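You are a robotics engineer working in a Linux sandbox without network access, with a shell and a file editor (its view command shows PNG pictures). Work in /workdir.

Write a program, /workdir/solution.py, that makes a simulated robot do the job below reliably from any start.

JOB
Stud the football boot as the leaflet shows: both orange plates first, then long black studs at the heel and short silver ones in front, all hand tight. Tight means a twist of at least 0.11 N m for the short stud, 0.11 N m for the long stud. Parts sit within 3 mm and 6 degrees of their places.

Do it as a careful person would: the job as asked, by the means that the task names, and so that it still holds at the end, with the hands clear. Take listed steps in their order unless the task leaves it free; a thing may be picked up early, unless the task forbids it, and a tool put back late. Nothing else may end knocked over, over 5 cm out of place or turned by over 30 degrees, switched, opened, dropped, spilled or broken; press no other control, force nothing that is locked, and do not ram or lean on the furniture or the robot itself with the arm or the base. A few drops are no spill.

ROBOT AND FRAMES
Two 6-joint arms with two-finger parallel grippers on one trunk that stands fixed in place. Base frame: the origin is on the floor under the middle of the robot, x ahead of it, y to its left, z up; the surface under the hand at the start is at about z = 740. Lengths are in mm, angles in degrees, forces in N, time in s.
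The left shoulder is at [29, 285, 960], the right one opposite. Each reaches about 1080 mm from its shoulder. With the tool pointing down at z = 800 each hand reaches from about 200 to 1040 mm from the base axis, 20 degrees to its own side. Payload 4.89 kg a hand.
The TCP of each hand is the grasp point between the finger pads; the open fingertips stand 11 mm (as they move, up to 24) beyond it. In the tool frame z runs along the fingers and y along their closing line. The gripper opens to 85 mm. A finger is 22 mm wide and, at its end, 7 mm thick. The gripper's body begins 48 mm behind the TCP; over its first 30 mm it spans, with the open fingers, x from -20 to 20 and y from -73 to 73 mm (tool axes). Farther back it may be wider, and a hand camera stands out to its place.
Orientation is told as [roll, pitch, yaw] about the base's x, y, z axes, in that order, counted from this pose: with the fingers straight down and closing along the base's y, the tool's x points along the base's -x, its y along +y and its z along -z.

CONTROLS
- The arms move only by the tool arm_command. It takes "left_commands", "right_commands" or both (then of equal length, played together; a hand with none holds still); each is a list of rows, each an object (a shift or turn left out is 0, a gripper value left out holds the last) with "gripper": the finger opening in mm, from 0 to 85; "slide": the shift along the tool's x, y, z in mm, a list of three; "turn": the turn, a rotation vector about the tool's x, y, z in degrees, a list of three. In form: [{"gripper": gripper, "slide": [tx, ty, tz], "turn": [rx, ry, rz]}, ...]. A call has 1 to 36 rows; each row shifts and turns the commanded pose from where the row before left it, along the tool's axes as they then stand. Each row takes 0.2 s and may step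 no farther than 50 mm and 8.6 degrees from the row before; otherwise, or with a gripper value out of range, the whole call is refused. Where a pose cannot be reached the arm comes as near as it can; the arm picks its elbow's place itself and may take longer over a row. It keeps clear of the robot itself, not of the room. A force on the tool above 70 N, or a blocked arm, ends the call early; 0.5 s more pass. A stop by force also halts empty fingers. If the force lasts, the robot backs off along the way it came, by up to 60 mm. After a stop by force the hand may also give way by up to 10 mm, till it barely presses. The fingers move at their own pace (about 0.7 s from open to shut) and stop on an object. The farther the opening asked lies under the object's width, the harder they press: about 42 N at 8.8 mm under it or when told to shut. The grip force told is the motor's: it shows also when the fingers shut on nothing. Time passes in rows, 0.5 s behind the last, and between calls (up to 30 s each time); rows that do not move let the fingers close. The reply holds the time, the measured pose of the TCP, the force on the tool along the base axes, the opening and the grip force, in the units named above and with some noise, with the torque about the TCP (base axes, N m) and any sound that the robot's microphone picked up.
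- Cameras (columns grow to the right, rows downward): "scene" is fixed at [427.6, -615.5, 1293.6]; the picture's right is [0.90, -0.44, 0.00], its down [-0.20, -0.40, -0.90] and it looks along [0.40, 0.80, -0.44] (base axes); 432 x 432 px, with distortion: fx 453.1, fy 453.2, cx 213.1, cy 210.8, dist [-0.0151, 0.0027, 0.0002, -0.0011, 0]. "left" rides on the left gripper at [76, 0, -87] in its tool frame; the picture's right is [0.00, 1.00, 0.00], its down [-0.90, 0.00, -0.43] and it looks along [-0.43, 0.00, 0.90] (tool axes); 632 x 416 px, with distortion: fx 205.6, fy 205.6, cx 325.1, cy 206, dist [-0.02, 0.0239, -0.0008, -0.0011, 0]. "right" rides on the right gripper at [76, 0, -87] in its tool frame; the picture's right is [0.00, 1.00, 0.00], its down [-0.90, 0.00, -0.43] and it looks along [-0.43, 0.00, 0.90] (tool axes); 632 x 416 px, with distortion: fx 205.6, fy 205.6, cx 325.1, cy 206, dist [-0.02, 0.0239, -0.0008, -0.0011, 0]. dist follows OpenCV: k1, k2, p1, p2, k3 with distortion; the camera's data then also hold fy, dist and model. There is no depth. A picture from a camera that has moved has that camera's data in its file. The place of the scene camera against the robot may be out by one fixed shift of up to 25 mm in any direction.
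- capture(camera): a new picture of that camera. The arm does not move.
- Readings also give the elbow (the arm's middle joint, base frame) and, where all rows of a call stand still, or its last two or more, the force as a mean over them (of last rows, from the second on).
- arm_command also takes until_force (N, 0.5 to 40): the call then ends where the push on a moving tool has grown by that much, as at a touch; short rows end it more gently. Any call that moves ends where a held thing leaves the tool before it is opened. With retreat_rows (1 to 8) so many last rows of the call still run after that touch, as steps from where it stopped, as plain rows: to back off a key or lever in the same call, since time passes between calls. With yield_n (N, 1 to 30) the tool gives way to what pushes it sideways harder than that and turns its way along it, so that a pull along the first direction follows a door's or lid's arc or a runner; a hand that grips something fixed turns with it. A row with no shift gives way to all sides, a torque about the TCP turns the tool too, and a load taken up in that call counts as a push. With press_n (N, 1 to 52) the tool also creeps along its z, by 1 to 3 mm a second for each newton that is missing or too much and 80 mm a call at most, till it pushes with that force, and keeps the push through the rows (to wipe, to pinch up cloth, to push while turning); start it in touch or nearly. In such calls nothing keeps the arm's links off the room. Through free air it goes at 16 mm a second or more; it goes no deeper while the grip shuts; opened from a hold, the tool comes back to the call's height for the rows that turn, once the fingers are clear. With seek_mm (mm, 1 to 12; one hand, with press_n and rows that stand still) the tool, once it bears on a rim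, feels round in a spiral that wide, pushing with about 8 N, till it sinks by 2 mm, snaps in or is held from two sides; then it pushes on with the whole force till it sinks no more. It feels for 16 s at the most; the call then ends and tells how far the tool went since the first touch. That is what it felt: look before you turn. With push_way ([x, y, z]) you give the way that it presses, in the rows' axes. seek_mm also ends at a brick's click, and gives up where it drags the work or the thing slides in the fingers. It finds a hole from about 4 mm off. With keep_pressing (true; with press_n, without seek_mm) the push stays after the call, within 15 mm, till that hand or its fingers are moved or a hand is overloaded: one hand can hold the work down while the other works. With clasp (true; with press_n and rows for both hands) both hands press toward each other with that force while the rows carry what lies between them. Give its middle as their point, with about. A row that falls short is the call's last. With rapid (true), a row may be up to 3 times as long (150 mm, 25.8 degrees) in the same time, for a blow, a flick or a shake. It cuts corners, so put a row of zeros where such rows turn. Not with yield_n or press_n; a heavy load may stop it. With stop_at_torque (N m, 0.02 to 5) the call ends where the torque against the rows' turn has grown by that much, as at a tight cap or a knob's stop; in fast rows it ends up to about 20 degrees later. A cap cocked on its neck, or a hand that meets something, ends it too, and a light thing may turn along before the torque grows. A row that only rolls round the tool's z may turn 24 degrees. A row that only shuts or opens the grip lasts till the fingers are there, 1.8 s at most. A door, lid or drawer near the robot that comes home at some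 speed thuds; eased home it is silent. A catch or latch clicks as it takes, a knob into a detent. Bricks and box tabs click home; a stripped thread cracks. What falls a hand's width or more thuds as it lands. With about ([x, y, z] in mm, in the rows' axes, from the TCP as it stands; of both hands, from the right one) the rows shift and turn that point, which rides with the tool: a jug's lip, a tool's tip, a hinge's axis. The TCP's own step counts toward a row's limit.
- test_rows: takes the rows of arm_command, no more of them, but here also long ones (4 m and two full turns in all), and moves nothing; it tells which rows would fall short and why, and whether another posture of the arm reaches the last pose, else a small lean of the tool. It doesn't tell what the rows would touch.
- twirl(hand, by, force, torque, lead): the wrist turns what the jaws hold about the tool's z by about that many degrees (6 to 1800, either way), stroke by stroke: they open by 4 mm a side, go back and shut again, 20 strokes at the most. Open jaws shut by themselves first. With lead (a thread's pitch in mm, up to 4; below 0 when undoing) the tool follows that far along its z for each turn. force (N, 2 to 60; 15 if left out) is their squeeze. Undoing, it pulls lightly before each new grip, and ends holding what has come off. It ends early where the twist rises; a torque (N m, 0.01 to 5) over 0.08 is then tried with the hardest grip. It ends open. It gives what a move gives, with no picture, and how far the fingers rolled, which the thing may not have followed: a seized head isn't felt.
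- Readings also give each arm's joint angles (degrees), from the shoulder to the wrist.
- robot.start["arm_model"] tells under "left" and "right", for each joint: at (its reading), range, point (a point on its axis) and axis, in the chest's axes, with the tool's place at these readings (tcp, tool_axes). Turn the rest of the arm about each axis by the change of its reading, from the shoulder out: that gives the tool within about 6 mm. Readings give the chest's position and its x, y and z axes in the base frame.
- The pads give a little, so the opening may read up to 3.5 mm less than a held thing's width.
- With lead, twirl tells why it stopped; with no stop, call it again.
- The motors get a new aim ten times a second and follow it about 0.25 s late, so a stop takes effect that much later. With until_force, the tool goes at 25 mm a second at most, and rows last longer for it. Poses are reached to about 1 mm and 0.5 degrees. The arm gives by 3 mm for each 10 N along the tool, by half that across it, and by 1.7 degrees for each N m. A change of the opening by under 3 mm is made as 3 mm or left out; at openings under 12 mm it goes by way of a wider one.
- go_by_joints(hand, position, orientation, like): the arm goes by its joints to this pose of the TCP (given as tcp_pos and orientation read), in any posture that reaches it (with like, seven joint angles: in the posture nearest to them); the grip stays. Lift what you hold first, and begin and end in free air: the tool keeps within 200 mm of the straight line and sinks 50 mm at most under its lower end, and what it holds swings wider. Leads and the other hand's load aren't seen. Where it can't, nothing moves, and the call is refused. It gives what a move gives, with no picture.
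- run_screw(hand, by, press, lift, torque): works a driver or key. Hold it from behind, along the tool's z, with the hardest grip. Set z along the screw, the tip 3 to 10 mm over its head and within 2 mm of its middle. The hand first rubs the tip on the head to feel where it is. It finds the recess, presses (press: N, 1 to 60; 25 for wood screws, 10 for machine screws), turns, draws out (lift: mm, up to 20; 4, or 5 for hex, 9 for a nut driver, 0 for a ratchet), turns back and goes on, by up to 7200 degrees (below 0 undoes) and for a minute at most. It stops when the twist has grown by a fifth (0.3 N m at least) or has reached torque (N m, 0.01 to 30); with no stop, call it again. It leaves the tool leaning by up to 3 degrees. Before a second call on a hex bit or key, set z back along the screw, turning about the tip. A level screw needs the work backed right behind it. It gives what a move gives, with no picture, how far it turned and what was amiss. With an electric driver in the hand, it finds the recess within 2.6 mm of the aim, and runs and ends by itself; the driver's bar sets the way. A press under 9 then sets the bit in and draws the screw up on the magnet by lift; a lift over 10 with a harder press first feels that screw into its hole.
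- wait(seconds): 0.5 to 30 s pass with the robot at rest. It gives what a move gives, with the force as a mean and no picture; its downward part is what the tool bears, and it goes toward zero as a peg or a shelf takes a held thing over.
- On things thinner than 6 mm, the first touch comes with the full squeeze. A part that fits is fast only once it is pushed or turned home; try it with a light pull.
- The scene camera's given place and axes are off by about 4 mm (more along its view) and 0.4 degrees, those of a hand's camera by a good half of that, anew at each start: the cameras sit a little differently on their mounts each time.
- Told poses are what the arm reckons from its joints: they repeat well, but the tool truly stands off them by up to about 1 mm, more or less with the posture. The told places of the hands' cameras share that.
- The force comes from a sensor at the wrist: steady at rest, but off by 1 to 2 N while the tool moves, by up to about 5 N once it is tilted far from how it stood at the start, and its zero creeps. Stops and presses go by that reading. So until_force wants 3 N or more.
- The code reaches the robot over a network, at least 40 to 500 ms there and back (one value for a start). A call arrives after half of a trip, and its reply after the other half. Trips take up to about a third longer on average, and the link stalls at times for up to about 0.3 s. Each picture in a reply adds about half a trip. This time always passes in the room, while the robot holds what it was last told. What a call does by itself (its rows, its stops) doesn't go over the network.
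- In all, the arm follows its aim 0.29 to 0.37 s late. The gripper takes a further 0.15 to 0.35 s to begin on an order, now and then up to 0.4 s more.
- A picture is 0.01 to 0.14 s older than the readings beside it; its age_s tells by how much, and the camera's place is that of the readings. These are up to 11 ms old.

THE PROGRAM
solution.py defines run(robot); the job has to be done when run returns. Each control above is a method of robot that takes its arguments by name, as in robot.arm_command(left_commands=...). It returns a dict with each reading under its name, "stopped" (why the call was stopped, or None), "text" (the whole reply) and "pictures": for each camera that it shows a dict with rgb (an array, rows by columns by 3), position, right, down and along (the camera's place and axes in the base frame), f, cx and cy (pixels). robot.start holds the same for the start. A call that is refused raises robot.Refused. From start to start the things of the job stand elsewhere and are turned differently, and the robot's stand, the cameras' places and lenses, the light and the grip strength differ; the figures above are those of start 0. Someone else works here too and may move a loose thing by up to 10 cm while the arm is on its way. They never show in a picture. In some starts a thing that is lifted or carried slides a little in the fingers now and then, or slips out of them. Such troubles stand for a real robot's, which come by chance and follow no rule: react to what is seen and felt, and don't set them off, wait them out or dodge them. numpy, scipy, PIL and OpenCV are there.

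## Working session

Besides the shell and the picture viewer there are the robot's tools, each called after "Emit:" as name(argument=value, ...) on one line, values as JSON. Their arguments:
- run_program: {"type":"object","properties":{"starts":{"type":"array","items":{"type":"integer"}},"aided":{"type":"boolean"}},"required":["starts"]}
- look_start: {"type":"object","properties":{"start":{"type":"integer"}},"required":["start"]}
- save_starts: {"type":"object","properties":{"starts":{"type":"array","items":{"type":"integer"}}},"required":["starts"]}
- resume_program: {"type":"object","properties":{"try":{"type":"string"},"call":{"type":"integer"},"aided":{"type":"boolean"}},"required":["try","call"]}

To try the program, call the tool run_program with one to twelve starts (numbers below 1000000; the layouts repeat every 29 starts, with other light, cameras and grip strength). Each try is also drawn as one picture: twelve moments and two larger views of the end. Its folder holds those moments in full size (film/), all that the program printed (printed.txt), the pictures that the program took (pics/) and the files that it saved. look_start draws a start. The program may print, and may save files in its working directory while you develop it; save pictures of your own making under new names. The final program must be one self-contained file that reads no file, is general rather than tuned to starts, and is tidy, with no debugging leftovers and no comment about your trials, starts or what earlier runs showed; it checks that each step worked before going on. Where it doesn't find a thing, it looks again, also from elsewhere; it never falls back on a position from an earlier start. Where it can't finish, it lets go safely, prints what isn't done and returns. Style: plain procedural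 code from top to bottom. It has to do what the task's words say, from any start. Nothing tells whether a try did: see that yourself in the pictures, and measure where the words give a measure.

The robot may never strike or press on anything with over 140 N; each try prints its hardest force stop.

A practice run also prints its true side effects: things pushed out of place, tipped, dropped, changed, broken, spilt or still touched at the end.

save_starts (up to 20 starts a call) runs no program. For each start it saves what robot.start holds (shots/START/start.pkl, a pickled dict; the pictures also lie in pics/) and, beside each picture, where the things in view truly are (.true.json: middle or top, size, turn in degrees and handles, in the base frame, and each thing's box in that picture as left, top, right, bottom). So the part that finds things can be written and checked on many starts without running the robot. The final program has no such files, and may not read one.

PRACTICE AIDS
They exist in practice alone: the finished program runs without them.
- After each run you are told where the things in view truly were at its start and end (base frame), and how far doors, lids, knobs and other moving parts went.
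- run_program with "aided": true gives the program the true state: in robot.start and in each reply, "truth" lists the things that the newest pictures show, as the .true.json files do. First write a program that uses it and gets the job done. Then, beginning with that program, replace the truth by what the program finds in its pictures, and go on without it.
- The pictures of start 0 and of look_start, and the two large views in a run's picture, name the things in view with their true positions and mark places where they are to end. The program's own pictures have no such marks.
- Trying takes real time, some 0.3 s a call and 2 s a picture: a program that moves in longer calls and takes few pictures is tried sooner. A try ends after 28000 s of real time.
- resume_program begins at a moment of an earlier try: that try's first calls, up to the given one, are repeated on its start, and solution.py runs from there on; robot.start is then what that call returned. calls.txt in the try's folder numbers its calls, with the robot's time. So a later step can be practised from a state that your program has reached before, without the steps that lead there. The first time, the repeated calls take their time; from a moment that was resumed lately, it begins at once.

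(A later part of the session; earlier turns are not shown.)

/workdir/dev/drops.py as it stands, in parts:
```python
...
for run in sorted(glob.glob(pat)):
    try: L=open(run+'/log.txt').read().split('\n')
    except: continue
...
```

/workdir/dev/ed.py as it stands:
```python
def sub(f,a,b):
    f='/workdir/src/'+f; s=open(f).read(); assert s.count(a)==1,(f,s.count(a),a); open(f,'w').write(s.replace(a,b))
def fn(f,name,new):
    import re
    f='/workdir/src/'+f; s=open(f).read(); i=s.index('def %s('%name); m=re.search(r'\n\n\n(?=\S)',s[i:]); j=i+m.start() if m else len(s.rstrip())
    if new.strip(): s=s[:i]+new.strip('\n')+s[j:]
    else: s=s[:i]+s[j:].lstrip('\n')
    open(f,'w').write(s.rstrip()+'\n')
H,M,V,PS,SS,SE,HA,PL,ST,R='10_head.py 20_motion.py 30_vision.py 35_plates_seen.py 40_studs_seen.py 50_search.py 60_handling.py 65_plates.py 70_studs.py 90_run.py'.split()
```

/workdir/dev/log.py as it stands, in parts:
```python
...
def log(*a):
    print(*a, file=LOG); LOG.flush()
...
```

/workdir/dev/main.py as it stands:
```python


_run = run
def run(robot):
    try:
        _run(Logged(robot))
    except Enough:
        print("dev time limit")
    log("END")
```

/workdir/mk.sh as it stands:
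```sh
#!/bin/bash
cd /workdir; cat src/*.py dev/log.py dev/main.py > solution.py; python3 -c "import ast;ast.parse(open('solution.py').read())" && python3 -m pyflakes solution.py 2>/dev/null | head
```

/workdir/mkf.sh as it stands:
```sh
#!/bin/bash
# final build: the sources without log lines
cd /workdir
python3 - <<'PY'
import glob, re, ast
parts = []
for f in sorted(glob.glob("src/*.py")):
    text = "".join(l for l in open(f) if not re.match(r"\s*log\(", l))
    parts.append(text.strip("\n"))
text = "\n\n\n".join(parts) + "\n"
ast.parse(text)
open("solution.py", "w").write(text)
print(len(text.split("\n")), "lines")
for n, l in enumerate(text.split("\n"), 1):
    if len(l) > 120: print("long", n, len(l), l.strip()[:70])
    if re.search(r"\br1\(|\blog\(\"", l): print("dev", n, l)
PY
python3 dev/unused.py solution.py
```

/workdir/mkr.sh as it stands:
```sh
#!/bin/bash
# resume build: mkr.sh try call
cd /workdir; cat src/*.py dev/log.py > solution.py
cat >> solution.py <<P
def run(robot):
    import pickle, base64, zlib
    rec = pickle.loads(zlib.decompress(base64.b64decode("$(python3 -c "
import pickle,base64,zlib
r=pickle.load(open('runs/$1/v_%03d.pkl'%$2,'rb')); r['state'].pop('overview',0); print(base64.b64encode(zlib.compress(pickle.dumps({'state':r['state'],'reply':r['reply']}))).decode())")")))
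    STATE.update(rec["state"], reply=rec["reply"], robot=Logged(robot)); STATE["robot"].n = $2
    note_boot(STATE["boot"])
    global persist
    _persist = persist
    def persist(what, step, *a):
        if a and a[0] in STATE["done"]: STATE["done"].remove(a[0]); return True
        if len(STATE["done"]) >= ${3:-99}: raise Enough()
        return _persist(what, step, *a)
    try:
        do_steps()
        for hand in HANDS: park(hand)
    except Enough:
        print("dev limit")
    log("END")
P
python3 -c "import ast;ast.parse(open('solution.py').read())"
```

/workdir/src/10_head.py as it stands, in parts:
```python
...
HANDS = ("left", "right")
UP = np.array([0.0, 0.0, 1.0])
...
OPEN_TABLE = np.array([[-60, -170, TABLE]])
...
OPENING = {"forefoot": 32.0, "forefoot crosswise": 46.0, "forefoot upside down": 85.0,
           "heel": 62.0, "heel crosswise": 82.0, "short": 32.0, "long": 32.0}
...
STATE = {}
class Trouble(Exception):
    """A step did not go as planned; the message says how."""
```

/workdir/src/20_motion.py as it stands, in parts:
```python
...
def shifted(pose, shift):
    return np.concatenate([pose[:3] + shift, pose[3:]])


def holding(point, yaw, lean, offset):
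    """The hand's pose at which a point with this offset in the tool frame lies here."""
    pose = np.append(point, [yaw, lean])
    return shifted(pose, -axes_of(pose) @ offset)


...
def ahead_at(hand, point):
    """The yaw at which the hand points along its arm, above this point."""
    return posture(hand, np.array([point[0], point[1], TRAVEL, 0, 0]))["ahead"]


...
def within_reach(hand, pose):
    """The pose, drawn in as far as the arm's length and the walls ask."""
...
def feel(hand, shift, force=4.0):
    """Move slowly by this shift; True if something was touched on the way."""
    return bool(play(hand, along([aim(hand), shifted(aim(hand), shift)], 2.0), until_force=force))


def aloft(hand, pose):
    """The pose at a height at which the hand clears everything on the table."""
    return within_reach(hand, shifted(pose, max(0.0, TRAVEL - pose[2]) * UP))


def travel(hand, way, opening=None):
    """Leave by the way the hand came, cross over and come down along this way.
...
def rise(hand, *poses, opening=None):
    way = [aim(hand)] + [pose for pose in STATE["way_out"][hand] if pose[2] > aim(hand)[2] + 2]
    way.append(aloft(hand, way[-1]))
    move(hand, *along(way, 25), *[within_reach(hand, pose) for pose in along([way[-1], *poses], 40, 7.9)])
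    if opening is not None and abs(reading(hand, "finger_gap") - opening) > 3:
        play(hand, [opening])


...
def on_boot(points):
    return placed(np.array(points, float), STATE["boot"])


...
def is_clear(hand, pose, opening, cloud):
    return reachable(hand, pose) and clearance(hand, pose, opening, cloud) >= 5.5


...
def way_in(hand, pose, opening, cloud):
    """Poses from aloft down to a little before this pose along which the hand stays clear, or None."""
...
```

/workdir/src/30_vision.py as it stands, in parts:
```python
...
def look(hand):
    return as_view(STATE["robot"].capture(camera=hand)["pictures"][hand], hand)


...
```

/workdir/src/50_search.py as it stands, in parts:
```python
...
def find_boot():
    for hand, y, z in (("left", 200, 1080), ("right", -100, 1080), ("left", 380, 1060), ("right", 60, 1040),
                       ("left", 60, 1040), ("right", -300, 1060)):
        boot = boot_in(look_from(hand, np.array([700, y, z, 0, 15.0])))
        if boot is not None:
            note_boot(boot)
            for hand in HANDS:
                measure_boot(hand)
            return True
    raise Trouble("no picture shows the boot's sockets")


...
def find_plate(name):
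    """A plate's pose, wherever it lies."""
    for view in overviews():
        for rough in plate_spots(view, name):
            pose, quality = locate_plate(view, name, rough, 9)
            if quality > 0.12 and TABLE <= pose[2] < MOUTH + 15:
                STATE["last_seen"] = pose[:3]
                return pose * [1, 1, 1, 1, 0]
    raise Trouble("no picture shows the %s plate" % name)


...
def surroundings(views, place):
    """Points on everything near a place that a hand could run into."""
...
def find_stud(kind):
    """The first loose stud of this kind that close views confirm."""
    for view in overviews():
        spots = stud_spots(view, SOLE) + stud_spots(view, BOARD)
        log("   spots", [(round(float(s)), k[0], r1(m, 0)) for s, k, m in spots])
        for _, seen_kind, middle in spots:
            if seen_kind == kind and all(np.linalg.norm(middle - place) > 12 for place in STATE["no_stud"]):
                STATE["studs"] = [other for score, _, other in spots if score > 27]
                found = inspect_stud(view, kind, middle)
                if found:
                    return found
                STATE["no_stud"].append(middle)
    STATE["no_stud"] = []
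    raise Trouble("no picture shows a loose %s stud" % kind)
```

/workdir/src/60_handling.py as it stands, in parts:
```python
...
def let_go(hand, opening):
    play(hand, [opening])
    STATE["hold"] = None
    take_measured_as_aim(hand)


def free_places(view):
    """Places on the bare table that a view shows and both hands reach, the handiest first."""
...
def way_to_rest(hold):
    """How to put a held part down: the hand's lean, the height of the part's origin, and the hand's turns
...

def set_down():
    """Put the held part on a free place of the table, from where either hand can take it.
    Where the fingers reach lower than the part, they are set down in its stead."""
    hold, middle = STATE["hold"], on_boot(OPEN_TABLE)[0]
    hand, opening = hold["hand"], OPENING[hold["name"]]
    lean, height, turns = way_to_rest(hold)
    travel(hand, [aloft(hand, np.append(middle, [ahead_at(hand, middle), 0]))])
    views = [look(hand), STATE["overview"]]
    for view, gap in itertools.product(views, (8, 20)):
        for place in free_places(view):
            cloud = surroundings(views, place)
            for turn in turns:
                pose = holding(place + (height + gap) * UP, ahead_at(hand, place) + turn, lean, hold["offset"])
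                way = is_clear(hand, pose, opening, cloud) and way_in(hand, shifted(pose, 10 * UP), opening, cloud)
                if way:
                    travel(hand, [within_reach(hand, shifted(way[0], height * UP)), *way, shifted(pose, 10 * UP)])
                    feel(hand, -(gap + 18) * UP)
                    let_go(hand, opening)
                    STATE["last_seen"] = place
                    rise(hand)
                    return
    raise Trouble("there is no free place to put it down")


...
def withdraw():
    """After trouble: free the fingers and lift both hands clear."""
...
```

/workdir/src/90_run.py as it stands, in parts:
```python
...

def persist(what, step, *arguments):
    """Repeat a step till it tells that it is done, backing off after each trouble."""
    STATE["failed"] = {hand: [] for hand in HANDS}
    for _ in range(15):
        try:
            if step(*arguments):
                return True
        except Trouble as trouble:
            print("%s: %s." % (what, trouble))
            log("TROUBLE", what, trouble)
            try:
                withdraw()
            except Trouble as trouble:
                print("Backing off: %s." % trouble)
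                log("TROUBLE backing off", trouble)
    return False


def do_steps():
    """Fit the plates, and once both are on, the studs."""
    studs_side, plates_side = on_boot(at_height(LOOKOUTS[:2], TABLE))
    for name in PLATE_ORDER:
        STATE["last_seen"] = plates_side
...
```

Emit:
resume_program(try="037_start142", call=381)

```text
start 142: the program ran to its end; ended at 4002 s after 1264 calls; force stops 0; side effects: fb stud0 on the floor; picture: runs/038_start142/film.png
truly, at the start (base frame, mm): forefoot plate middle [750.0, 287.0, 768.0], turned -54.0 degrees; heel plate middle [832.0, 348.0, 762.0], turned -54.0 degrees; short stud middle [682.0, -183.0, 765.0], turned -64.0 degrees; short stud middle [725.0, -273.0, 765.0], turned -64.0 degrees; short stud middle [748.0, -121.0, 750.0], turned -177.0 degrees; short stud middle [752.0, -204.0, 765.0], turned -64.0 degrees; long stud middle [704.0, -228.0, 768.0], turned -64.0 degrees; long stud middle [774.0, -249.0, 768.0], turned -64.0 degrees; plate rest middle [785.0, 314.0, 750.0], turned -54.0 degrees; stud holder middle [728.0, -216.0, 750.0], turned -64.0 degrees
truly, at the end (base frame, mm): forefoot plate middle [836.0, -12.0, 898.0], turned -90.0 degrees; heel plate middle [838.0, 133.0, 893.0], turned -90.0 degrees; short stud middle [864.0, 17.0, 900.0], turned -91.0 degrees; short stud middle [811.0, -41.0, 900.0], turned 108.0 degrees; short stud middle [810.0, 17.0, 900.0], turned -78.0 degrees; long stud middle [704.0, -228.0, 768.0], turned -64.0 degrees; long stud middle [774.0, -249.0, 768.0], turned -64.0 degrees; stud holder middle [728.0, -216.0, 750.0], turned -64.0 degrees; boot leaflet middle [1116.0, 35.0, 873.0], turned -90.0 degrees
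The short stud for socket 6: stopped in row 7 (left hand): the held thing left the tool; the commanded pose is now the measured one.
The short stud for socket 6: stopped in row 20 (left hand): the held thing left the tool; the commanded pose is now the measured one.
The short stud for socket 6: neither hand can get at it.
The short stud for socket 6: stopped in row 14 (right hand): the held thing left the tool; the commanded pose is now the measured one.
The short stud for socket 6: no picture shows a loose short stud.
The short stud for socket 6: no picture shows a loose short stud.
The short stud for socket 6: no picture shows a loose short stud.
The short stud for socket 6: no picture shows a loose short stud.
The short stud for socket 6: no picture shows a loose short stud.
The short stud for socket 6: no picture shows a loose short stud.
dev limit
```

```bash
cd /workdir/runs/038_start142 && grep -v "spots" log.txt | sed -n 1,175p | sed 's/; the commanded.*//; s/\[([0-9]*, [0-9]*\.[0-9]).*//; s/ T \[[^]]*\]//' | grep -v " F .* g [58][0-9]\.[0-9] 0\.[0-9] $" | cut -c1-190
```

```text
#384 capture right
#389 capture right
#393 capture right
   stud short [839.2, -95.6, 750.0] [837.2, -96.3, 755.7, 339.0, 149.0] 
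   plan 302.3 False left [820.3, -96.7, 767.3, 4.7, 40.0] [837.2, -95.3, 755.5, 4.7, 151.6] [-5.4, -0.0, 19.9] 0.0
#395 t837.1 l n21  [769.9, -100.9, 964.6] [0.0, -39.8, 4.7] F [0.2, 0.9, 2.0] g 8.0 0.1 
#396 t838.6 l n1  [769.8, -100.7, 964.5] [0.0, -39.8, 4.7] F [0.1, 0.9, 1.8] g 31.9 0.1 
#397 t840.9 l n8  [770.7, -101.0, 826.7] [0.0, -39.8, 4.7] F [-0.2, 0.7, 1.8] g 31.9 0.1 
#398 t843.8 l n3 {'until_force': 12.0} [802.3, -98.4, 788.6] [0.0, -39.8, 4.7] F [0.2, 0.6, 2.0] g 31.9 0.1 
#399 capture left
   refit short [1.3, -1.0, 0.0, 0.0, 0.0] 30.9 False
#400 t845.2 l n3  [811.3, -98.9, 779.3] [0.0, -39.8, 4.7] F [-0.1, 0.9, 1.5] g 31.9 0.0 
#401 t847.7 l n9 {'until_force': 4.0} [822.0, -97.9, 767.4] [0.0, -39.8, 4.7] F [-0.4, 0.9, 1.8] g 31.9 0.1 
#402 t849.2 l n1  [821.9, -97.8, 766.5] [0.0, -39.8, 4.7] F [-0.2, 1.0, 1.9] g 18.6 31.5 
#403 t850.5 l n3  [821.9, -97.7, 776.5] [0.0, -39.8, 4.7] F [0.2, 0.6, 1.6] g 18.6 30.8 
#404 t854.6 l n17  [667.0, 48.5, 965.3] [0.1, 0.0, -20.6] F [-0.1, 0.2, 0.7] g 18.6 30.9 
#405 t855.9 l n2  [667.1, 48.5, 965.2] [0.0, 0.1, -20.6] F [0.1, 0.7, 0.6] g 18.6 30.5 
#406 capture left
#407 t857.5 l n4  [662.3, 42.6, 974.7] [0.0, 13.8, -21.1] F [0.4, -0.3, -0.4] g 18.6 30.9 
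#408 t859.4 l n8  [662.0, 42.5, 850.7] [0.0, 14.0, -21.1] F [0.1, -0.7, -0.1] g 0.0 25.6 STOP stopped in row 7 (left hand): the held thing left the tool
    >> heard: thud
TROUBLE The short stud for socket 6 stopped in row 7 (left hand): the held thing left the tool
#409 t860.3 l n1  [661.7, 42.6, 851.0] [0.0, 13.8, -21.1] F [0.5, 0.0, -0.2] g 0.0 25.5 
#410 t861.2 l n1  [661.7, 42.6, 851.0] [0.0, 13.8, -21.1] F [0.4, 0.1, -0.3] g 0.0 25.4 
#411 t862.7 l n1  [661.7, 42.6, 851.0] [0.0, 13.8, -21.1] F [0.4, -0.1, -0.2] g 31.9 0.1 
#412 t865.0 l n8  [662.0, 42.6, 974.1] [0.0, 13.8, -21.1] F [-0.2, 0.3, -0.5] g 31.9 0.0 
#413 t869.0 l n17  [420.9, 545.8, 1150.0] [0.1, -0.1, -0.1] F [0.5, 0.2, 0.7] g 31.9 0.0 
#417 capture right
#422 capture right
#426 capture right
   stud short [631.3, 314.7, 750.0] [630.9, 308.4, 745.6, 267.0, 27.0] 
   plan 14.9 True left [631.7, 315.4, 768.9, 84.0, -16.0] [631.0, 308.1, 744.7, 84.0, -27.0] [0.4, 0.0, 25.2] 93.7
#428 t911.3 l n13  [632.9, 322.5, 964.7] [0.2, 15.8, 84.1] F [1.3, 0.2, 0.3] g 31.9 0.1 
#429 t913.4 l n7  [633.3, 323.1, 843.7] [0.1, 15.9, 84.1] F [1.4, 0.9, -0.2] g 31.9 0.1 
#430 t916.4 l n4 {'until_force': 12.0} [632.7, 323.4, 795.5] [0.1, 15.9, 84.1] F [1.1, 0.6, 0.4] g 31.9 0.0 
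#431 capture left
   refit short [0.5, 0.7, 0.0, 0.0, 0.0] 38.3 False
#432 t917.9 l n3  [633.3, 321.0, 784.5] [0.1, 15.9, 84.1] F [1.8, 0.8, 0.7] g 31.9 0.1 
#433 t920.3 l n9 {'until_force': 4.0} [633.1, 317.0, 768.6] [0.1, 15.9, 84.1] F [2.0, 1.2, 0.4] g 31.9 0.1 
#434 t921.6 l n1  [633.1, 317.1, 768.6] [0.1, 15.9, 84.1] F [1.8, 1.1, 0.7] g 17.9 30.2 
#435 t922.9 l n3  [633.0, 316.5, 778.3] [0.1, 15.9, 84.1] F [1.1, 1.0, -0.3] g 17.9 30.6 
#436 t927.4 l n22  [820.3, 15.5, 963.6] [0.3, -6.7, 21.1] F [-0.3, 0.2, 0.7] g 0.0 25.1 STOP stopped in row 20 (left hand): the held thing left the tool
    >> heard: thud
TROUBLE The short stud for socket 6 stopped in row 20 (left hand): the held thing left the tool
#437 t928.3 l n1  [820.2, 15.4, 963.4] [0.3, -6.7, 21.1] F [0.3, 0.7, 0.8] g 0.0 24.8 
#438 t929.2 l n1  [820.2, 15.5, 963.5] [0.3, -6.7, 21.1] F [0.1, 0.6, 0.8] g 0.0 24.8 
#439 t930.6 l n1  [820.2, 15.5, 963.5] [0.3, -6.7, 21.1] F [0.1, 0.8, 0.7] g 31.9 0.1 
#440 t935.3 l n20  [419.0, 545.8, 1149.9] [0.0, -0.2, 0.2] F [0.1, 0.3, 0.9] g 31.9 0.1 
#444 capture right
#447 capture right
#451 capture right
#454 capture right
   stud short [825.7, 37.0, 750.0] [819.4, 33.3, 766.5, 324.0, 114.0] 
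TROUBLE The short stud for socket 6 neither hand can get at it
#459 capture right
#462 capture right
#466 capture right
#469 capture right
   stud short [825.7, 37.0, 750.0] [812.7, 36.4, 767.4, 162.0, 149.0] 
   plan 361.9 False right [797.9, 38.2, 776.5, 172.5, -56.0] [812.6, 36.3, 767.4, 172.5, 149.4] [0.9, -0.0, 17.4] 0.0
#471 t1000.2 r n1  [734.0, 47.0, 965.1] [-0.5, 55.9, 171.8] F [3.2, -0.6, 0.0] g 31.9 0.0 
#472 t1002.3 r n7  [734.1, 47.5, 844.4] [-0.5, 56.0, 171.8] F [3.1, -0.2, -0.4] g 31.9 0.0 
#473 t1006.2 r n5 {'until_force': 12.0} [774.8, 41.9, 792.8] [-0.5, 55.9, 171.8] F [2.5, -0.4, -0.2] g 31.9 0.0 
#474 capture right
   refit short [0.4, 0.4, 0.0, 0.0, 0.0] 20.3 True
#475 t1007.6 r n3  [785.6, 40.6, 786.0] [-0.5, 55.9, 171.9] F [2.8, -0.8, -0.5] g 31.9 0.1 
#476 t1010.1 r n9 {'until_force': 4.0} [798.5, 38.9, 776.6] [-0.5, 55.9, 171.9] F [2.7, -0.8, -0.4] g 31.9 0.0 
#477 t1011.6 r n1  [798.6, 38.8, 776.6] [-0.5, 55.9, 171.8] F [2.6, -0.8, -0.2] g 20.5 31.0 
#478 t1012.8 r n3  [798.2, 38.5, 786.8] [-0.4, 55.9, 171.9] F [2.8, -0.6, -0.7] g 20.5 31.3 
#479 t1019.9 r n32  [666.3, 49.1, 965.3] [0.2, -0.1, 27.4] F [-0.4, -0.1, 0.5] g 20.5 30.8 
#480 t1021.0 r n2  [666.3, 49.2, 965.3] [0.2, 0.0, 27.4] F [-0.5, 0.0, 0.4] g 20.5 31.0 
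#481 capture right
#482 t1024.5 r n23  [646.0, 42.8, 971.6] [0.3, -18.8, -68.0] F [1.1, -0.8, 0.6] g 0.0 23.8 STOP stopped in row 14 (right hand): the held thing left the tool
    >> heard: thud
TROUBLE The short stud for socket 6 stopped in row 14 (right hand): the held thing left the tool
#483 t1025.4 r n1  [646.1, 42.8, 971.5] [0.2, -18.8, -67.8] F [0.9, -0.7, 0.5] g 0.0 24.1 
    >> heard: thud, thud, thud
#484 t1026.2 r n1  [646.1, 42.9, 971.5] [0.2, -18.8, -67.8] F [1.0, -0.8, 0.5] g 0.0 23.7 
    >> heard: thud, thud
#485 t1027.7 r n1  [646.1, 42.9, 971.5] [0.2, -18.8, -67.8] F [0.9, -0.7, 0.4] g 31.9 0.0 
#486 t1031.4 r n15  [645.9, 49.0, 1000.1] [0.2, -0.2, 28.4] F [-0.6, -0.5, 0.5] g 31.9 0.0 
#489 capture right
#492 capture right
#496 capture right
#499 capture right
#502 capture right
#504 t1073.3 l n14  [777.4, 299.6, 1000.5] [0.2, -0.3, 1.2] F [-0.2, 1.6, 0.4] g 31.9 0.1 
#507 capture left
#510 capture left
#514 capture right
#517 capture right
#522 capture right
#526 capture right
   stud short [676.8, -235.3, 750.0] [702.3, -227.1, 764.9, 12.0, 27.0] 
#530 capture right
#534 capture right
   stud short [758.1, -271.5, 768.0] [758.7, -284.6, 753.4, 300.0, 98.0] 
```

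```bash
cd /workdir && cat > /tmp/e6.py <<'EOF'
exec(open('/workdir/dev/ed.py').read())
fn(HA,"set_down",'''
def table_views(hand):
    """The last overview, and after that a new picture of the open table."""
    yield STATE["overview"]
    middle = on_boot(OPEN_TABLE)[0]
    travel(hand, [aloft(hand, np.append(middle, [ahead_at(hand, middle), 0]))])
    yield look(hand)


def set_down():
    """Put the held part on a free place of the table, from where either hand can take it.
    Where the fingers reach lower than the part, it is let go when they touch."""
    hold = STATE["hold"]
    hand, opening = hold["hand"], OPENING[hold["name"]]
    lean, height, turns = way_to_rest(hold)
    for view in table_views(hand):
        for gap, place in itertools.product((8, 20), free_places(view)):
            cloud = surroundings([view], place)
            for turn in turns:
                pose = holding(place + (height + gap) * UP, ahead_at(hand, place) + turn, lean, hold["offset"])
                way = is_clear(hand, pose, opening, cloud) and way_in(hand, shifted(pose, 10 * UP), opening, cloud)
                if way:
                    travel(hand, [within_reach(hand, shifted(way[0], height * UP)), *way, shifted(pose, 10 * UP)])
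                    feel(hand, -(gap + 18) * UP)
                    let_go(hand, opening)
                    STATE["last_seen"] = place
                    rise(hand)
                    return
    raise Trouble("there is no free place to put it down")
''')
sub(H,'''    """A step did not go as planned; the message says how."""
''','''    """A step did not go as planned; the message says how."""


class Missing(Trouble):
    """A search from every lookout did not find a thing."""
''')
sub(SE,'raise Trouble("no picture shows the boot','raise Missing("no picture shows the boot')
sub(SE,'raise Trouble("no picture shows the %s plate','raise Missing("no picture shows the %s plate')
sub(SE,'raise Trouble("no picture shows a loose','raise Missing("no picture shows a loose')
fn(R,"persist",'''
def persist(what, step, *arguments):
    """Repeat a step till it tells that it is done, backing off after each trouble.
    It is given up after 18 rounds, or after three whole searches in vain."""
    STATE["failed"], searches = {hand: [] for hand in HANDS}, 0
    for _ in range(18):
        try:
            if step(*arguments):
                return True
        except Trouble as trouble:
            print("%s: %s." % (what, trouble))
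            log("TROUBLE", what, trouble)
            searches += isinstance(trouble, Missing)
            try:
                withdraw()
            except Trouble as trouble:
                print("Backing off: %s." % trouble)
                log("TROUBLE backing off", trouble)
        if searches == 3:
            break
    return False
''')
EOF
python3 /tmp/e6.py; ./mkr.sh 037_start136 189 4
```

```text
(no output)
```

Emit:
resume_program(try="037_start136", call=189)

```text
start 136: the program ran to its end; ended at 937 s after 191 calls; force stops 0; side effects: none; picture: runs/039_start136/film.png
truly, at the start (base frame, mm): forefoot plate middle [683.0, 234.0, 768.0], turned -113.0 degrees; heel plate middle [778.0, 195.0, 762.0], turned -113.0 degrees; short stud middle [731.0, -222.0, 765.0], turned -122.0 degrees; short stud middle [678.0, -307.0, 765.0], turned -122.0 degrees; short stud middle [777.0, -251.0, 765.0], turned -122.0 degrees; short stud middle [750.0, -294.0, 765.0], turned -122.0 degrees; long stud middle [704.0, -265.0, 768.0], turned -122.0 degrees; long stud middle [723.0, -336.0, 768.0], turned -122.0 degrees; plate rest middle [724.0, 218.0, 750.0], turned -113.0 degrees; stud holder middle [727.0, -279.0, 750.0], turned -122.0 degrees
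truly, at the end (base frame, mm): forefoot plate middle [836.0, -83.0, 898.0], turned -90.0 degrees; heel plate middle [839.0, 61.0, 893.0], turned -90.0 degrees; short stud middle [864.0, -53.0, 900.0], turned -165.0 degrees; short stud middle [678.0, -307.0, 765.0], turned -122.0 degrees; short stud middle [810.0, -53.0, 900.0], turned -135.0 degrees; short stud middle [658.0, -28.0, 749.0], turned -113.0 degrees; long stud middle [704.0, -265.0, 768.0], turned -122.0 degrees; long stud middle [723.0, -336.0, 768.0], turned -122.0 degrees; boot leaflet middle [1086.0, -71.0, 873.0], turned -90.0 degrees; stud holder middle [727.0, -279.0, 750.0], turned -122.0 degrees; plate rest middle [724.0, 218.0, 750.0], turned -113.0 degrees; rail rest middle [342.0, 684.0, 749.0], turned -45.0 degrees
The short stud for socket 4: stopped in row 10 (right hand): the held thing left the tool; the commanded pose is now the measured one.
The short stud in socket 4 bears 0.23 N m.
dev limit
```

```bash
cd /workdir/runs/039_start136 && grep -v "spots" log.txt | sed -n 1,110p | sed 's/; the commanded.*//; s/\[([0-9]*, [0-9]*\.[0-9]).*//; s/ T \[[^]]*\]//' | grep -v " F .* g [58][0-9]\.[0-9] 0\.[0-9] $" | cut -c1-190; cd ..; echo; for f in 0[23]*/log.txt; do awk -v f=$f '/ g [0-9.]* [0-9.]* / { if ($0 ~ /held thing left/) { split($2,a,"t"); print f, a[2]-t0, $0 } else if ($0 ~ / n1  / && $(NF) > 15 && $(NF-1) > 5 && !h) { split($2,a,"t"); t0=a[2]; h=1 } if ($(NF) ~ /^0\.[0-9]$/) h=0 }' $f; done | sed 's/ F \[.*STOP//; s/: the held.*//; s/\/log.txt//' | cut -c1-150
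```

```text
#192 capture right
#197 capture right
#201 capture right
   stud short [753.2, -368.2, 750.0] [756.2, -372.9, 750.9, 282.0, 98.0] 
   plan 173.7 False right [755.4, -369.8, 770.0, -67.2, 24.0] [756.7, -372.9, 749.9, -67.2, 98.1] [5.1, -0.0, 19.7] 0.0
#203 t471.6 r n1  [751.8, -359.1, 965.7] [-0.1, -23.9, -67.0] F [-0.5, 0.9, 0.5] g 32.5 0.2 
#204 t474.0 r n7  [751.5, -358.8, 844.8] [-0.1, -24.0, -67.0] F [-0.3, 0.5, 0.6] g 32.5 0.2 
#205 t477.3 r n4 {'until_force': 12.0} [751.7, -358.9, 796.4] [-0.1, -23.9, -67.0] F [-1.1, 0.7, 0.6] g 32.5 0.0 
#206 capture right
   refit short [0.3, -1.0, 0.0, 0.0, 0.0] 35.7 True
#207 t479.6 r n3  [753.4, -364.8, 785.7] [-0.1, -23.9, -67.0] F [-1.1, 0.8, 1.1] g 32.5 0.0 
#208 t482.2 r n8 {'until_force': 4.0} [755.8, -370.5, 771.1] [-0.1, -23.9, -67.0] F [-0.1, 0.3, 0.8] g 32.5 0.1 
#209 t484.0 r n1  [755.8, -370.5, 771.1] [-0.1, -24.0, -67.0] F [0.0, 0.5, 0.7] g 18.8 35.5 
#210 t485.6 r n3  [755.7, -370.5, 780.3] [-0.1, -23.9, -67.0] F [-0.2, 0.7, 0.2] g 18.8 35.7 
#211 t493.1 r n29  [643.5, -16.3, 970.0] [0.1, 40.1, 53.1] F [-1.0, -0.3, 0.4] g 18.8 36.0 
#212 t496.0 r n9  [670.4, -1.3, 830.9] [0.0, 40.0, 53.0] F [-1.5, 0.1, 1.1] g 18.8 35.9 
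#213 t499.3 r n5 {'until_force': 12.0} [667.2, -11.7, 788.0] [0.1, 40.1, 53.0] F [-0.7, 0.7, 0.5] g 18.8 36.4 
#214 t502.9 r n19 {'until_force': 4.0} [667.1, -11.6, 766.0] [0.0, 40.1, 52.9] F [-1.0, 0.1, 1.6] g 18.8 36.1 STOP stopped in row 13 (right hand): the force on the tool changed by as much as
#215 t504.5 r n1  [667.1, -11.6, 766.0] [0.0, 40.1, 52.9] F [-1.0, 0.2, 0.8] g 32.5 0.0 
#216 t508.3 r n14  [643.5, -17.2, 969.7] [0.0, 40.1, 52.4] F [-1.2, 0.5, 0.0] g 32.5 0.2 
#217 t511.1 r n9  [646.4, -21.4, 1000.2] [0.1, -0.1, 23.2] F [0.1, 0.0, -0.4] g 32.5 0.0 
#220 capture right
#222 t521.2 r n1  [786.3, 68.2, 985.7] [0.1, 0.0, 25.0] F [-0.8, -0.3, -0.3] g 49.9 0.0 
#223 t523.4 r n6  [792.2, 70.9, 957.2] [0.1, 0.0, 25.0] F [-1.2, -0.2, -0.1] g 49.9 0.2 
#224 capture right
#225 t529.0 r n20  [786.0, 68.2, 985.9] [0.2, -0.1, 129.9] F [-0.5, -0.4, -0.3] g 49.9 0.0 
#226 t531.2 r n6  [792.2, 71.3, 957.9] [0.2, -0.2, 129.9] F [-0.6, -0.1, -0.3] g 49.9 0.1 
#227 capture right
   stud short [792.0, 71.3, 898.0] [802.8, 64.1, 901.4, 345.0, 114.0] 
#228 t538.4 r n20  [652.4, -24.3, 964.6] [0.1, -0.1, 22.6] F [-0.4, 0.1, -0.3] g 49.9 0.1 
#229 t540.8 r n7  [651.4, -23.8, 859.0] [0.0, -0.1, 22.7] F [-0.6, -0.6, 0.0] g 49.9 0.0 
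#230 t544.2 r n5 {'until_force': 12.0} [651.8, -23.8, 809.2] [0.0, -0.1, 22.7] F [-0.8, 0.1, 0.0] g 49.9 0.1 
#231 capture right
#232 t550.8 r n25  [651.8, -24.0, 964.6] [0.1, -0.2, 128.0] F [-1.1, -0.1, -0.2] g 49.9 0.1 
#233 t553.2 r n7  [652.2, -24.2, 858.4] [0.1, -0.2, 127.9] F [-1.0, 0.2, 0.2] g 49.9 0.0 
#234 t556.5 r n5 {'until_force': 12.0} [652.3, -24.3, 809.9] [0.1, -0.2, 127.9] F [-0.6, -0.6, 0.4] g 49.9 0.1 
#235 capture right
   stud short [651.8, -24.4, 750.0] [657.1, -23.7, 744.6, 18.0, 27.0] 
   plan 9.3 True right [650.6, -25.8, 768.3, 18.0, 24.0] [657.1, -23.7, 744.7, 18.0, 27.0] [3.4, 0.0, 24.3] 109.3
#236 t566.6 r n26  [639.9, -28.8, 964.8] [0.1, -24.0, 17.9] F [0.6, -0.3, -0.4] g 49.9 0.0 
#237 t568.2 r n1  [640.0, -28.8, 964.8] [0.1, -24.0, 17.9] F [0.6, -0.4, -0.4] g 31.9 0.1 
#238 t570.6 r n7  [639.7, -28.7, 842.6] [0.1, -24.0, 17.9] F [0.3, -0.6, 0.7] g 31.9 0.1 
#239 t574.0 r n4 {'until_force': 12.0} [640.2, -28.5, 794.0] [0.1, -24.0, 17.9] F [1.0, 0.1, 0.4] g 31.9 0.1 
#240 capture right
   refit short [0.0, -0.2, 0.0, 0.0, 0.0] 41.6 False
#241 t576.2 r n3  [644.8, -27.2, 783.2] [0.1, -24.0, 17.9] F [0.2, -0.6, 0.6] g 31.9 0.0 
#242 t578.8 r n8 {'until_force': 4.0} [651.1, -25.3, 767.9] [0.1, -23.9, 17.9] F [0.2, -0.7, -0.3] g 31.9 0.1 
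#243 t580.4 r n1  [651.1, -25.3, 768.0] [0.1, -24.0, 17.9] F [0.1, -0.9, -0.3] g 18.3 36.0 
#244 t581.9 r n3  [651.4, -25.2, 778.5] [0.1, -24.0, 17.9] F [-0.2, 0.1, -0.6] g 18.3 35.4 
#245 t584.7 r n20  [639.5, -29.2, 964.9] [0.1, -24.0, 17.9] F [0.7, -0.6, -0.1] g 0.0 29.0 STOP stopped in row 10 (right hand): the held thing left the tool
    >> heard: thud
TROUBLE The short stud for socket 4 stopped in row 10 (right hand): the held thing left the tool
#246 t585.9 r n1  [639.7, -29.1, 964.9] [0.1, -24.0, 17.9] F [1.0, -0.5, -0.4] g 0.0 28.8 
#247 t587.1 r n1  [639.7, -29.1, 964.9] [0.1, -24.0, 17.9] F [1.0, -0.4, -0.3] g 0.0 29.0 
#248 t588.7 r n1  [639.7, -29.1, 964.9] [0.1, -24.0, 17.9] F [0.8, -0.6, -0.2] g 31.9 0.2 
#249 t590.9 r n6  [646.7, -22.1, 1000.3] [0.2, 0.0, 23.1] F [-0.9, -0.4, -1.0] g 31.9 0.0 
#252 capture right
#257 capture right
#261 capture right
   stud short [696.1, -19.8, 750.0] [702.5, -20.3, 750.5, 3.0, 98.0] 
   plan 135.1 False right [689.3, -21.0, 768.0, 183.0, -32.0] [702.8, -20.3, 749.9, 183.0, -98.0] [1.8, -0.0, 22.5] 0.0
#263 t629.0 r n1  [673.8, -21.5, 965.8] [0.0, 31.8, -177.0] F [1.2, -0.3, 0.2] g 32.5 0.0 
#264 t631.4 r n7  [674.2, -21.3, 841.6] [0.0, 31.9, -177.0] F [0.6, 0.0, 0.3] g 32.5 0.1 
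#265 t634.7 r n4 {'until_force': 12.0} [674.2, -21.4, 791.8] [0.0, 31.9, -177.0] F [0.8, 0.1, 0.3] g 32.5 0.1 
#266 capture right
   refit short [-1.2, -0.5, 0.0, 0.0, 0.0] 38.8 False
#267 t637.0 r n3  [679.5, -22.0, 781.6] [0.0, 31.8, -177.0] F [0.9, -0.2, 0.4] g 32.5 0.0 
#268 t639.5 r n8 {'until_force': 4.0} [688.1, -21.1, 768.3] [0.0, 31.9, -177.0] F [0.6, -0.1, 0.4] g 32.5 0.2 
#269 t641.4 r n1  [688.0, -21.1, 768.2] [0.0, 31.8, -177.0] F [0.5, 0.0, 0.5] g 18.3 35.6 
#270 t643.0 r n3  [687.7, -21.3, 778.0] [0.0, 31.8, -177.0] F [0.8, 0.1, -0.4] g 18.3 36.2 
#271 t651.3 r n36  [659.8, 1.8, 967.4] [-0.1, -7.6, -13.8] F [0.0, -0.1, 0.1] g 18.3 36.3 
#272 t655.7 r n17  [650.3, 16.5, 969.5] [0.3, -32.2, -134.7] F [-1.0, 0.4, -0.1] g 18.3 36.2 
#273 t658.5 r n9  [650.0, 16.3, 829.0] [0.1, -32.0, -134.5] F [-1.5, 0.2, 0.4] g 18.3 35.2 
#274 t661.9 r n5 {'until_force': 12.0} [639.4, 5.6, 783.2] [0.1, -32.0, -134.6] F [-1.1, 0.6, 0.0] g 18.3 36.1 
#275 t664.8 r n13 {'until_force': 4.0} [639.6, 6.3, 766.4] [0.0, -32.1, -134.5] F [-1.7, 0.1, 0.5] g 0.0 26.4 STOP stopped in row 10 (right hand): the force on the tool changed by as much as
#276 t666.6 r n1  [639.6, 6.3, 766.6] [0.1, -32.1, -134.6] F [-1.9, 0.2, 0.3] g 31.9 0.1 
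#277 t670.4 r n14  [650.9, 15.6, 970.1] [0.1, -32.1, -135.1] F [-1.4, 0.4, -0.3] g 31.9 0.1 
#278 t676.0 r n23  [646.7, -22.9, 999.8] [0.2, 0.0, 23.2] F [-1.0, 0.7, 0.0] g 31.9 0.1 
#281 capture right
#286 capture right

023_start100 3.7 #404 t841.1 r n22  [851.9, -239.1, 963.9] [0.2, -0.2, 3.2] stopped in row 10 (right hand)
023_start101 3.5 #43 t80.7 l n18  [809.6, 275.1, 953.8] [0.0, 0.0, -69.8] stopped in row 8 (left hand)
023_start101 3.3 #61 t110.6 l n18  [808.2, 279.0, 923.8] [-0.1, 0.0, -64.4] stopped in row 7 (left hand)
023_start101 3.8 #101 t179.8 l n16  [906.5, 311.7, 963.3] [0.1, -0.1, 20.1] stopped in row 10 (left hand)
023_start101 4.7 #226 t442.1 r n16  [829.3, -43.8, 965.0] [0.1, -8.1, 63.4] stopped in row 14 (right hand)
023_start101 5.5 #280 t557.5 r n20  [813.0, -42.1, 964.3] [0.2, -7.7, 56.9] stopped in row 17 (right hand)
023_start101 17.2 #470 t1003.3 l n9  [859.3, 15.5, 957.9] [0.5, -10.9, 46.3] stopped in row 3 (left hand)
023_start101 9.2 #497 t1068.7 r n8  [663.5, 56.2, 820.8] [0.0, -31.8, -132.5] stopped in row 8 (right hand)
023_start104 44.3 #250 t522.2 l n9  [892.9, 50.5, 957.1] [0.5, -17.4, 42.0] stopped in row 3 (left hand)
023_start104 43.3 #281 t576.1 l n9  [893.4, 50.4, 958.4] [0.2, -17.2, 42.3] stopped in row 3 (left hand)
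023_start104 55.9 #290 t588.7 l n9  [893.4, 51.0, 957.4] [0.3, -17.3, 42.0] stopped in row 3 (left hand)
023_start104 68.1 #299 t600.9 l n9  [893.2, 51.6, 957.7] [0.2, -17.1, 42.0] stopped in row 3 (left hand)
023_start104 80.3 #308 t613.1 l n9  [893.6, 51.2, 958.2] [0.6, -17.0, 42.4] stopped in row 3 (left hand)
023_start104 92.8 #317 t625.6 l n9  [893.5, 50.6, 958.0] [0.1, -17.0, 42.2] stopped in row 3 (left hand)
023_start104 104.9 #326 t637.7 l n9  [893.5, 50.8, 958.0] [0.1, -17.1, 42.2] stopped in row 3 (left hand)
023_start104 117 #335 t649.8 l n9  [892.8, 51.4, 957.0] [0.3, -17.4, 42.4] stopped in row 3 (left hand)
023_start104 129 #344 t661.8 l n9  [893.6, 50.5, 957.7] [0.6, -16.7, 40.7] stopped in row 4 (left hand)
023_start104 141.7 #353 t674.5 l n9  [892.5, 51.3, 957.8] [0.4, -17.1, 42.3] stopped in row 3 (left hand)
023_start104 44.6 #554 t1121.8 r n9  [885.5, -14.2, 958.4] [0.5, -22.6, 91.1] stopped in row 3 (right hand)
023_start104 57.4 #563 t1134.6 r n9  [886.4, -13.3, 958.2] [0.2, -22.2, 90.8] stopped in row 3 (right hand)
023_start104 42.5 #594 t1188.5 r n9  [886.9, -14.8, 959.8] [0.4, -22.6, 91.3] stopped in row 3 (right hand)
023_start104 54.8 #603 t1200.8 r n9  [886.0, -13.9, 958.5] [-0.1, -22.5, 91.4] stopped in row 3 (right hand)
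023_start104 66.6 #612 t1212.6 r n9  [886.0, -13.3, 958.2] [0.5, -22.3, 91.0] stopped in row 3 (right hand)
023_start104 78.7 #621 t1224.7 r n9  [885.3, -14.1, 957.8] [0.5, -22.6, 91.0] stopped in row 3 (right hand)
023_start104 90.8 #630 t1236.8 r n9  [886.2, -14.5, 958.3] [0.2, -22.8, 92.6] stopped in row 3 (right hand)
023_start104 102.8 #639 t1248.8 r n9  [885.2, -13.8, 959.3] [0.3, -22.5, 91.1] stopped in row 3 (right hand)
023_start105 48.8 #274 t633.0 l n9  [860.1, 17.5, 956.5] [0.5, -11.2, 46.3] stopped in row 3 (left hand)
023_start105 62.7 #283 t646.9 l n9  [859.9, 17.3, 957.4] [0.2, -10.9, 44.4] stopped in row 4 (left hand)
023_start105 76.2 #292 t660.4 l n9  [859.6, 17.3, 958.1] [0.6, -11.2, 46.3] stopped in row 3 (left hand)
023_start105 89.8 #301 t674.0 l n9  [859.6, 17.7, 957.5] [0.0, -11.4, 46.2] stopped in row 3 (left hand)
023_start105 2.9 #310 t689.4 l n10 {'stop_at_torque': 0.08} [858.2, 14.3, 933.4] [-0.4, -12.3, 12.1] stopped in row 6 (left hand)
023_start105 4.8 #349 t774.4 r n20  [748.0, -244.5, 965.8] [0.0, 0.1, 10.9] stopped in row 12 (right hand)
023_start105 4.3 #451 t1028.4 r n18  [716.1, 77.8, 965.3] [0.1, -24.1, 23.9] stopped in row 10 (right hand)
023_start105 7.3 #808 t1932.0 l n36  [666.3, 71.9, 964.7] [0.0, 3.9, -22.5] stopped in row 24 (left hand)
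023_start106 4.6 #240 t521.8 r n16 {'stop_at_torque': 0.2} [889.5, -12.2, 933.8] [0.0, -18.1, -37.8] stopped in row 16 (right hand)
023_start106 45.2 #262 t562.4 r n8  [892.7, -22.9, 958.4] [0.3, -16.8, 81.1] stopped in row 4 (right hand)
023_start106 4.6 #271 t579.7 r n16 {'stop_at_torque': 0.2} [891.4, -11.3, 933.7] [0.3, -18.2, -37.2] stopped in row 16 (right hand)
023_start106 44.6 #293 t619.7 r n8  [892.7, -23.1, 958.5] [0.1, -16.9, 82.9] stopped in row 3 (right hand)
023_start106 57.9 #302 t633.0 r n8  [892.6, -23.8, 958.4] [0.4, -17.0, 82.4] stopped in row 3 (right hand)
023_start106 44.8 #333 t689.7 r n8  [891.9, -23.6, 958.2] [0.1, -16.9, 82.9] stopped in row 3 (right hand)
023_start106 58.2 #342 t703.1 r n8  [892.4, -23.4, 958.6] [0.2, -16.8, 82.6] stopped in row 3 (right hand)
023_start106 71.4 #351 t716.3 r n8  [893.3, -23.9, 957.4] [0.3, -17.5, 84.7] stopped in row 3 (right hand)
023_start106 84.7 #360 t729.6 r n8  [893.0, -23.5, 958.7] [0.4, -17.1, 82.9] stopped in row 3 (right hand)
023_start106 98.2 #369 t743.1 r n8  [892.4, -23.3, 959.1] [0.4, -17.2, 82.6] stopped in row 3 (right hand)
023_start106 112 #378 t756.9 r n8  [893.2, -24.2, 958.2] [0.3, -17.1, 82.7] stopped in row 3 (right hand)
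023_start108 4.2 #43 t82.2 l n18  [744.3, 371.2, 965.9] [-0.1, 0.1, 84.7] stopped in row 11 (left hand)
023_start110 2.9 #253 t525.1 r n20  [879.1, -105.3, 868.3] [0.1, -0.1, -2.9] stopped in row 5 (right hand)
024_start108 3.8 #486 t1056.7 l n21  [738.4, -80.3, 965.7] [0.1, -0.2, -27.4] stopped in row 10 (left hand)
024_start108 5.1 #513 t1115.0 l n21  [786.7, 133.6, 964.9] [-0.4, 0.2, 28.9] stopped in row 17 (left hand)
024_start108 15.3 #544 t1181.1 r n9  [640.5, 208.7, 925.2] [-0.5, 32.1, 126.4] stopped in row 5 (right hand)
024_start87 3.4 #97 t190.2 r n19  [737.8, -63.0, 922.4] [-0.1, -7.9, 17.6] stopped in row 8 (right hand)
024_start87 4.6 #311 t677.3 l n14  [804.0, -41.8, 964.9] [-0.1, -8.3, 16.8] stopped in row 14 (left hand)
024_start87 3.3 #693 t1503.8 l n20  [771.2, -164.2, 911.9] [-0.2, -8.1, -30.9] stopped in row 7 (left hand)
024_start90 4.9 #436 t940.2 r n19  [788.5, -161.5, 964.8] [-0.1, -8.1, 31.6] stopped in row 14 (right hand)
024_start90 1.6 #698 t1539.6 r n3  [678.2, -4.0, 778.9] [0.1, -24.2, 35.8] stopped in row 3 (right hand)
025_start111 5.6 #330 t692.1 r n17  [857.0, -110.9, 965.5] [0.1, 0.1, 4.4] stopped in row 17 (right hand)
025_start112 4.9 #487 t1038.8 l n21  [780.8, 121.9, 965.2] [0.0, 0.2, 6.3] stopped in row 15 (left hand)
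025_start113 3.8 #286 t699.2 r n20  [725.6, -272.3, 922.5] [0.2, -0.2, 1.1] stopped in row 8 (right hand)
027_start108 5.6 #121 t263.9 l n18  [833.2, 131.4, 964.5] [0.1, 0.2, 89.7] stopped in row 18 (left hand)
029_start90 7.8 #110 t263.6 r n27  [660.1, -7.5, 1032.9] [0.4, -58.6, 23.7] stopped in row 27 (right hand)
030_start108 3.5 #73 t140.2 l n16  [776.5, 360.3, 923.2] [-0.3, 0.1, 80.0] stopped in row 8 (left hand)
036_start124 5.4 #65 t138.2 l n16  [807.2, 102.3, 964.5] [0.4, -0.1, -1.7] stopped in row 15 (left hand)
036_start125 4.7 #525 t1257.2 l n21  [771.5, -256.9, 964.2] [0.2, -24.1, -35.4] stopped in row 11 (left hand)
036_start129 5.6 #435 t981.2 l n19  [793.5, 189.7, 964.6] [0.2, 0.7, 32.1] stopped in row 17 (left hand)
036_start129 4 #568 t1301.6 l n24  [667.1, 97.4, 965.5] [-0.1, 24.0, -54.0] stopped in row 10 (left hand)
036_start129 1.6 #594 t1357.8 r n3  [608.4, 190.2, 778.6] [-0.2, 32.1, 123.0] stopped in row 3 (right hand)
036_start133 4.2 #582 t1416.5 l n20  [775.9, -156.0, 965.3] [0.3, -8.1, -30.8] stopped in row 10 (left hand)
037_start136 4.8 #100 t227.3 r n20  [755.1, -271.9, 965.7] [0.1, 0.0, 5.2] stopped in row 11 (right hand)
037_start137 5.6 #254 t572.3 l n17  [812.2, 102.0, 965.5] [0.0, 0.0, 9.9] stopped in row 17 (left hand)
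037_start139 1.7 #64 t134.8 l n3  [772.8, 334.0, 793.3] [0.0, 0.1, 23.9] stopped in row 3 (left hand)
037_start142 5.2 #357 t757.7 r n18  [842.7, -48.7, 964.5] [0.0, 0.5, 60.1] stopped in row 17 (right hand)
037_start142 12.6 #559 t1199.2 r n5 {'until_force': 12.0} [615.2, -20.4, 784.9] [0.0, -32.1, -135.7] stopped in row 5 (right hand)
037_start147 8.7 #46 t89.5 l n2  [871.2, 93.8, 935.1] [0.0, 1.7, -89.6] stopped in row 2 (left hand)
037_start147 5.3 #85 t165.1 l n16  [873.4, 238.0, 964.0] [0.5, -0.3, 0.4] stopped in row 16 (left hand)
037_start147 4.7 #234 t489.5 l n19  [834.2, 11.2, 965.7] [-0.1, -0.1, 0.3] stopped in row 14 (left hand)
038_start142 10.2 #408 t859.4 l n8  [662.0, 42.5, 850.7] [0.0, 14.0, -21.1] stopped in row 7 (left hand)
038_start142 5.8 #436 t927.4 l n22  [820.3, 15.5, 963.6] [0.3, -6.7, 21.1] stopped in row 20 (left hand)
038_start142 12.9 #482 t1024.5 r n23  [646.0, 42.8, 971.6] [0.3, -18.8, -68.0] stopped in row 14 (right hand)
039_start136 4.3 #245 t584.7 r n20  [639.5, -29.2, 964.9] [0.1, -24.0, 17.9] stopped in row 10 (right hand)
```

```bash
cd /workdir && ./mkf.sh && ./mk.sh
```

```text
1646 lines
unused top: []
```

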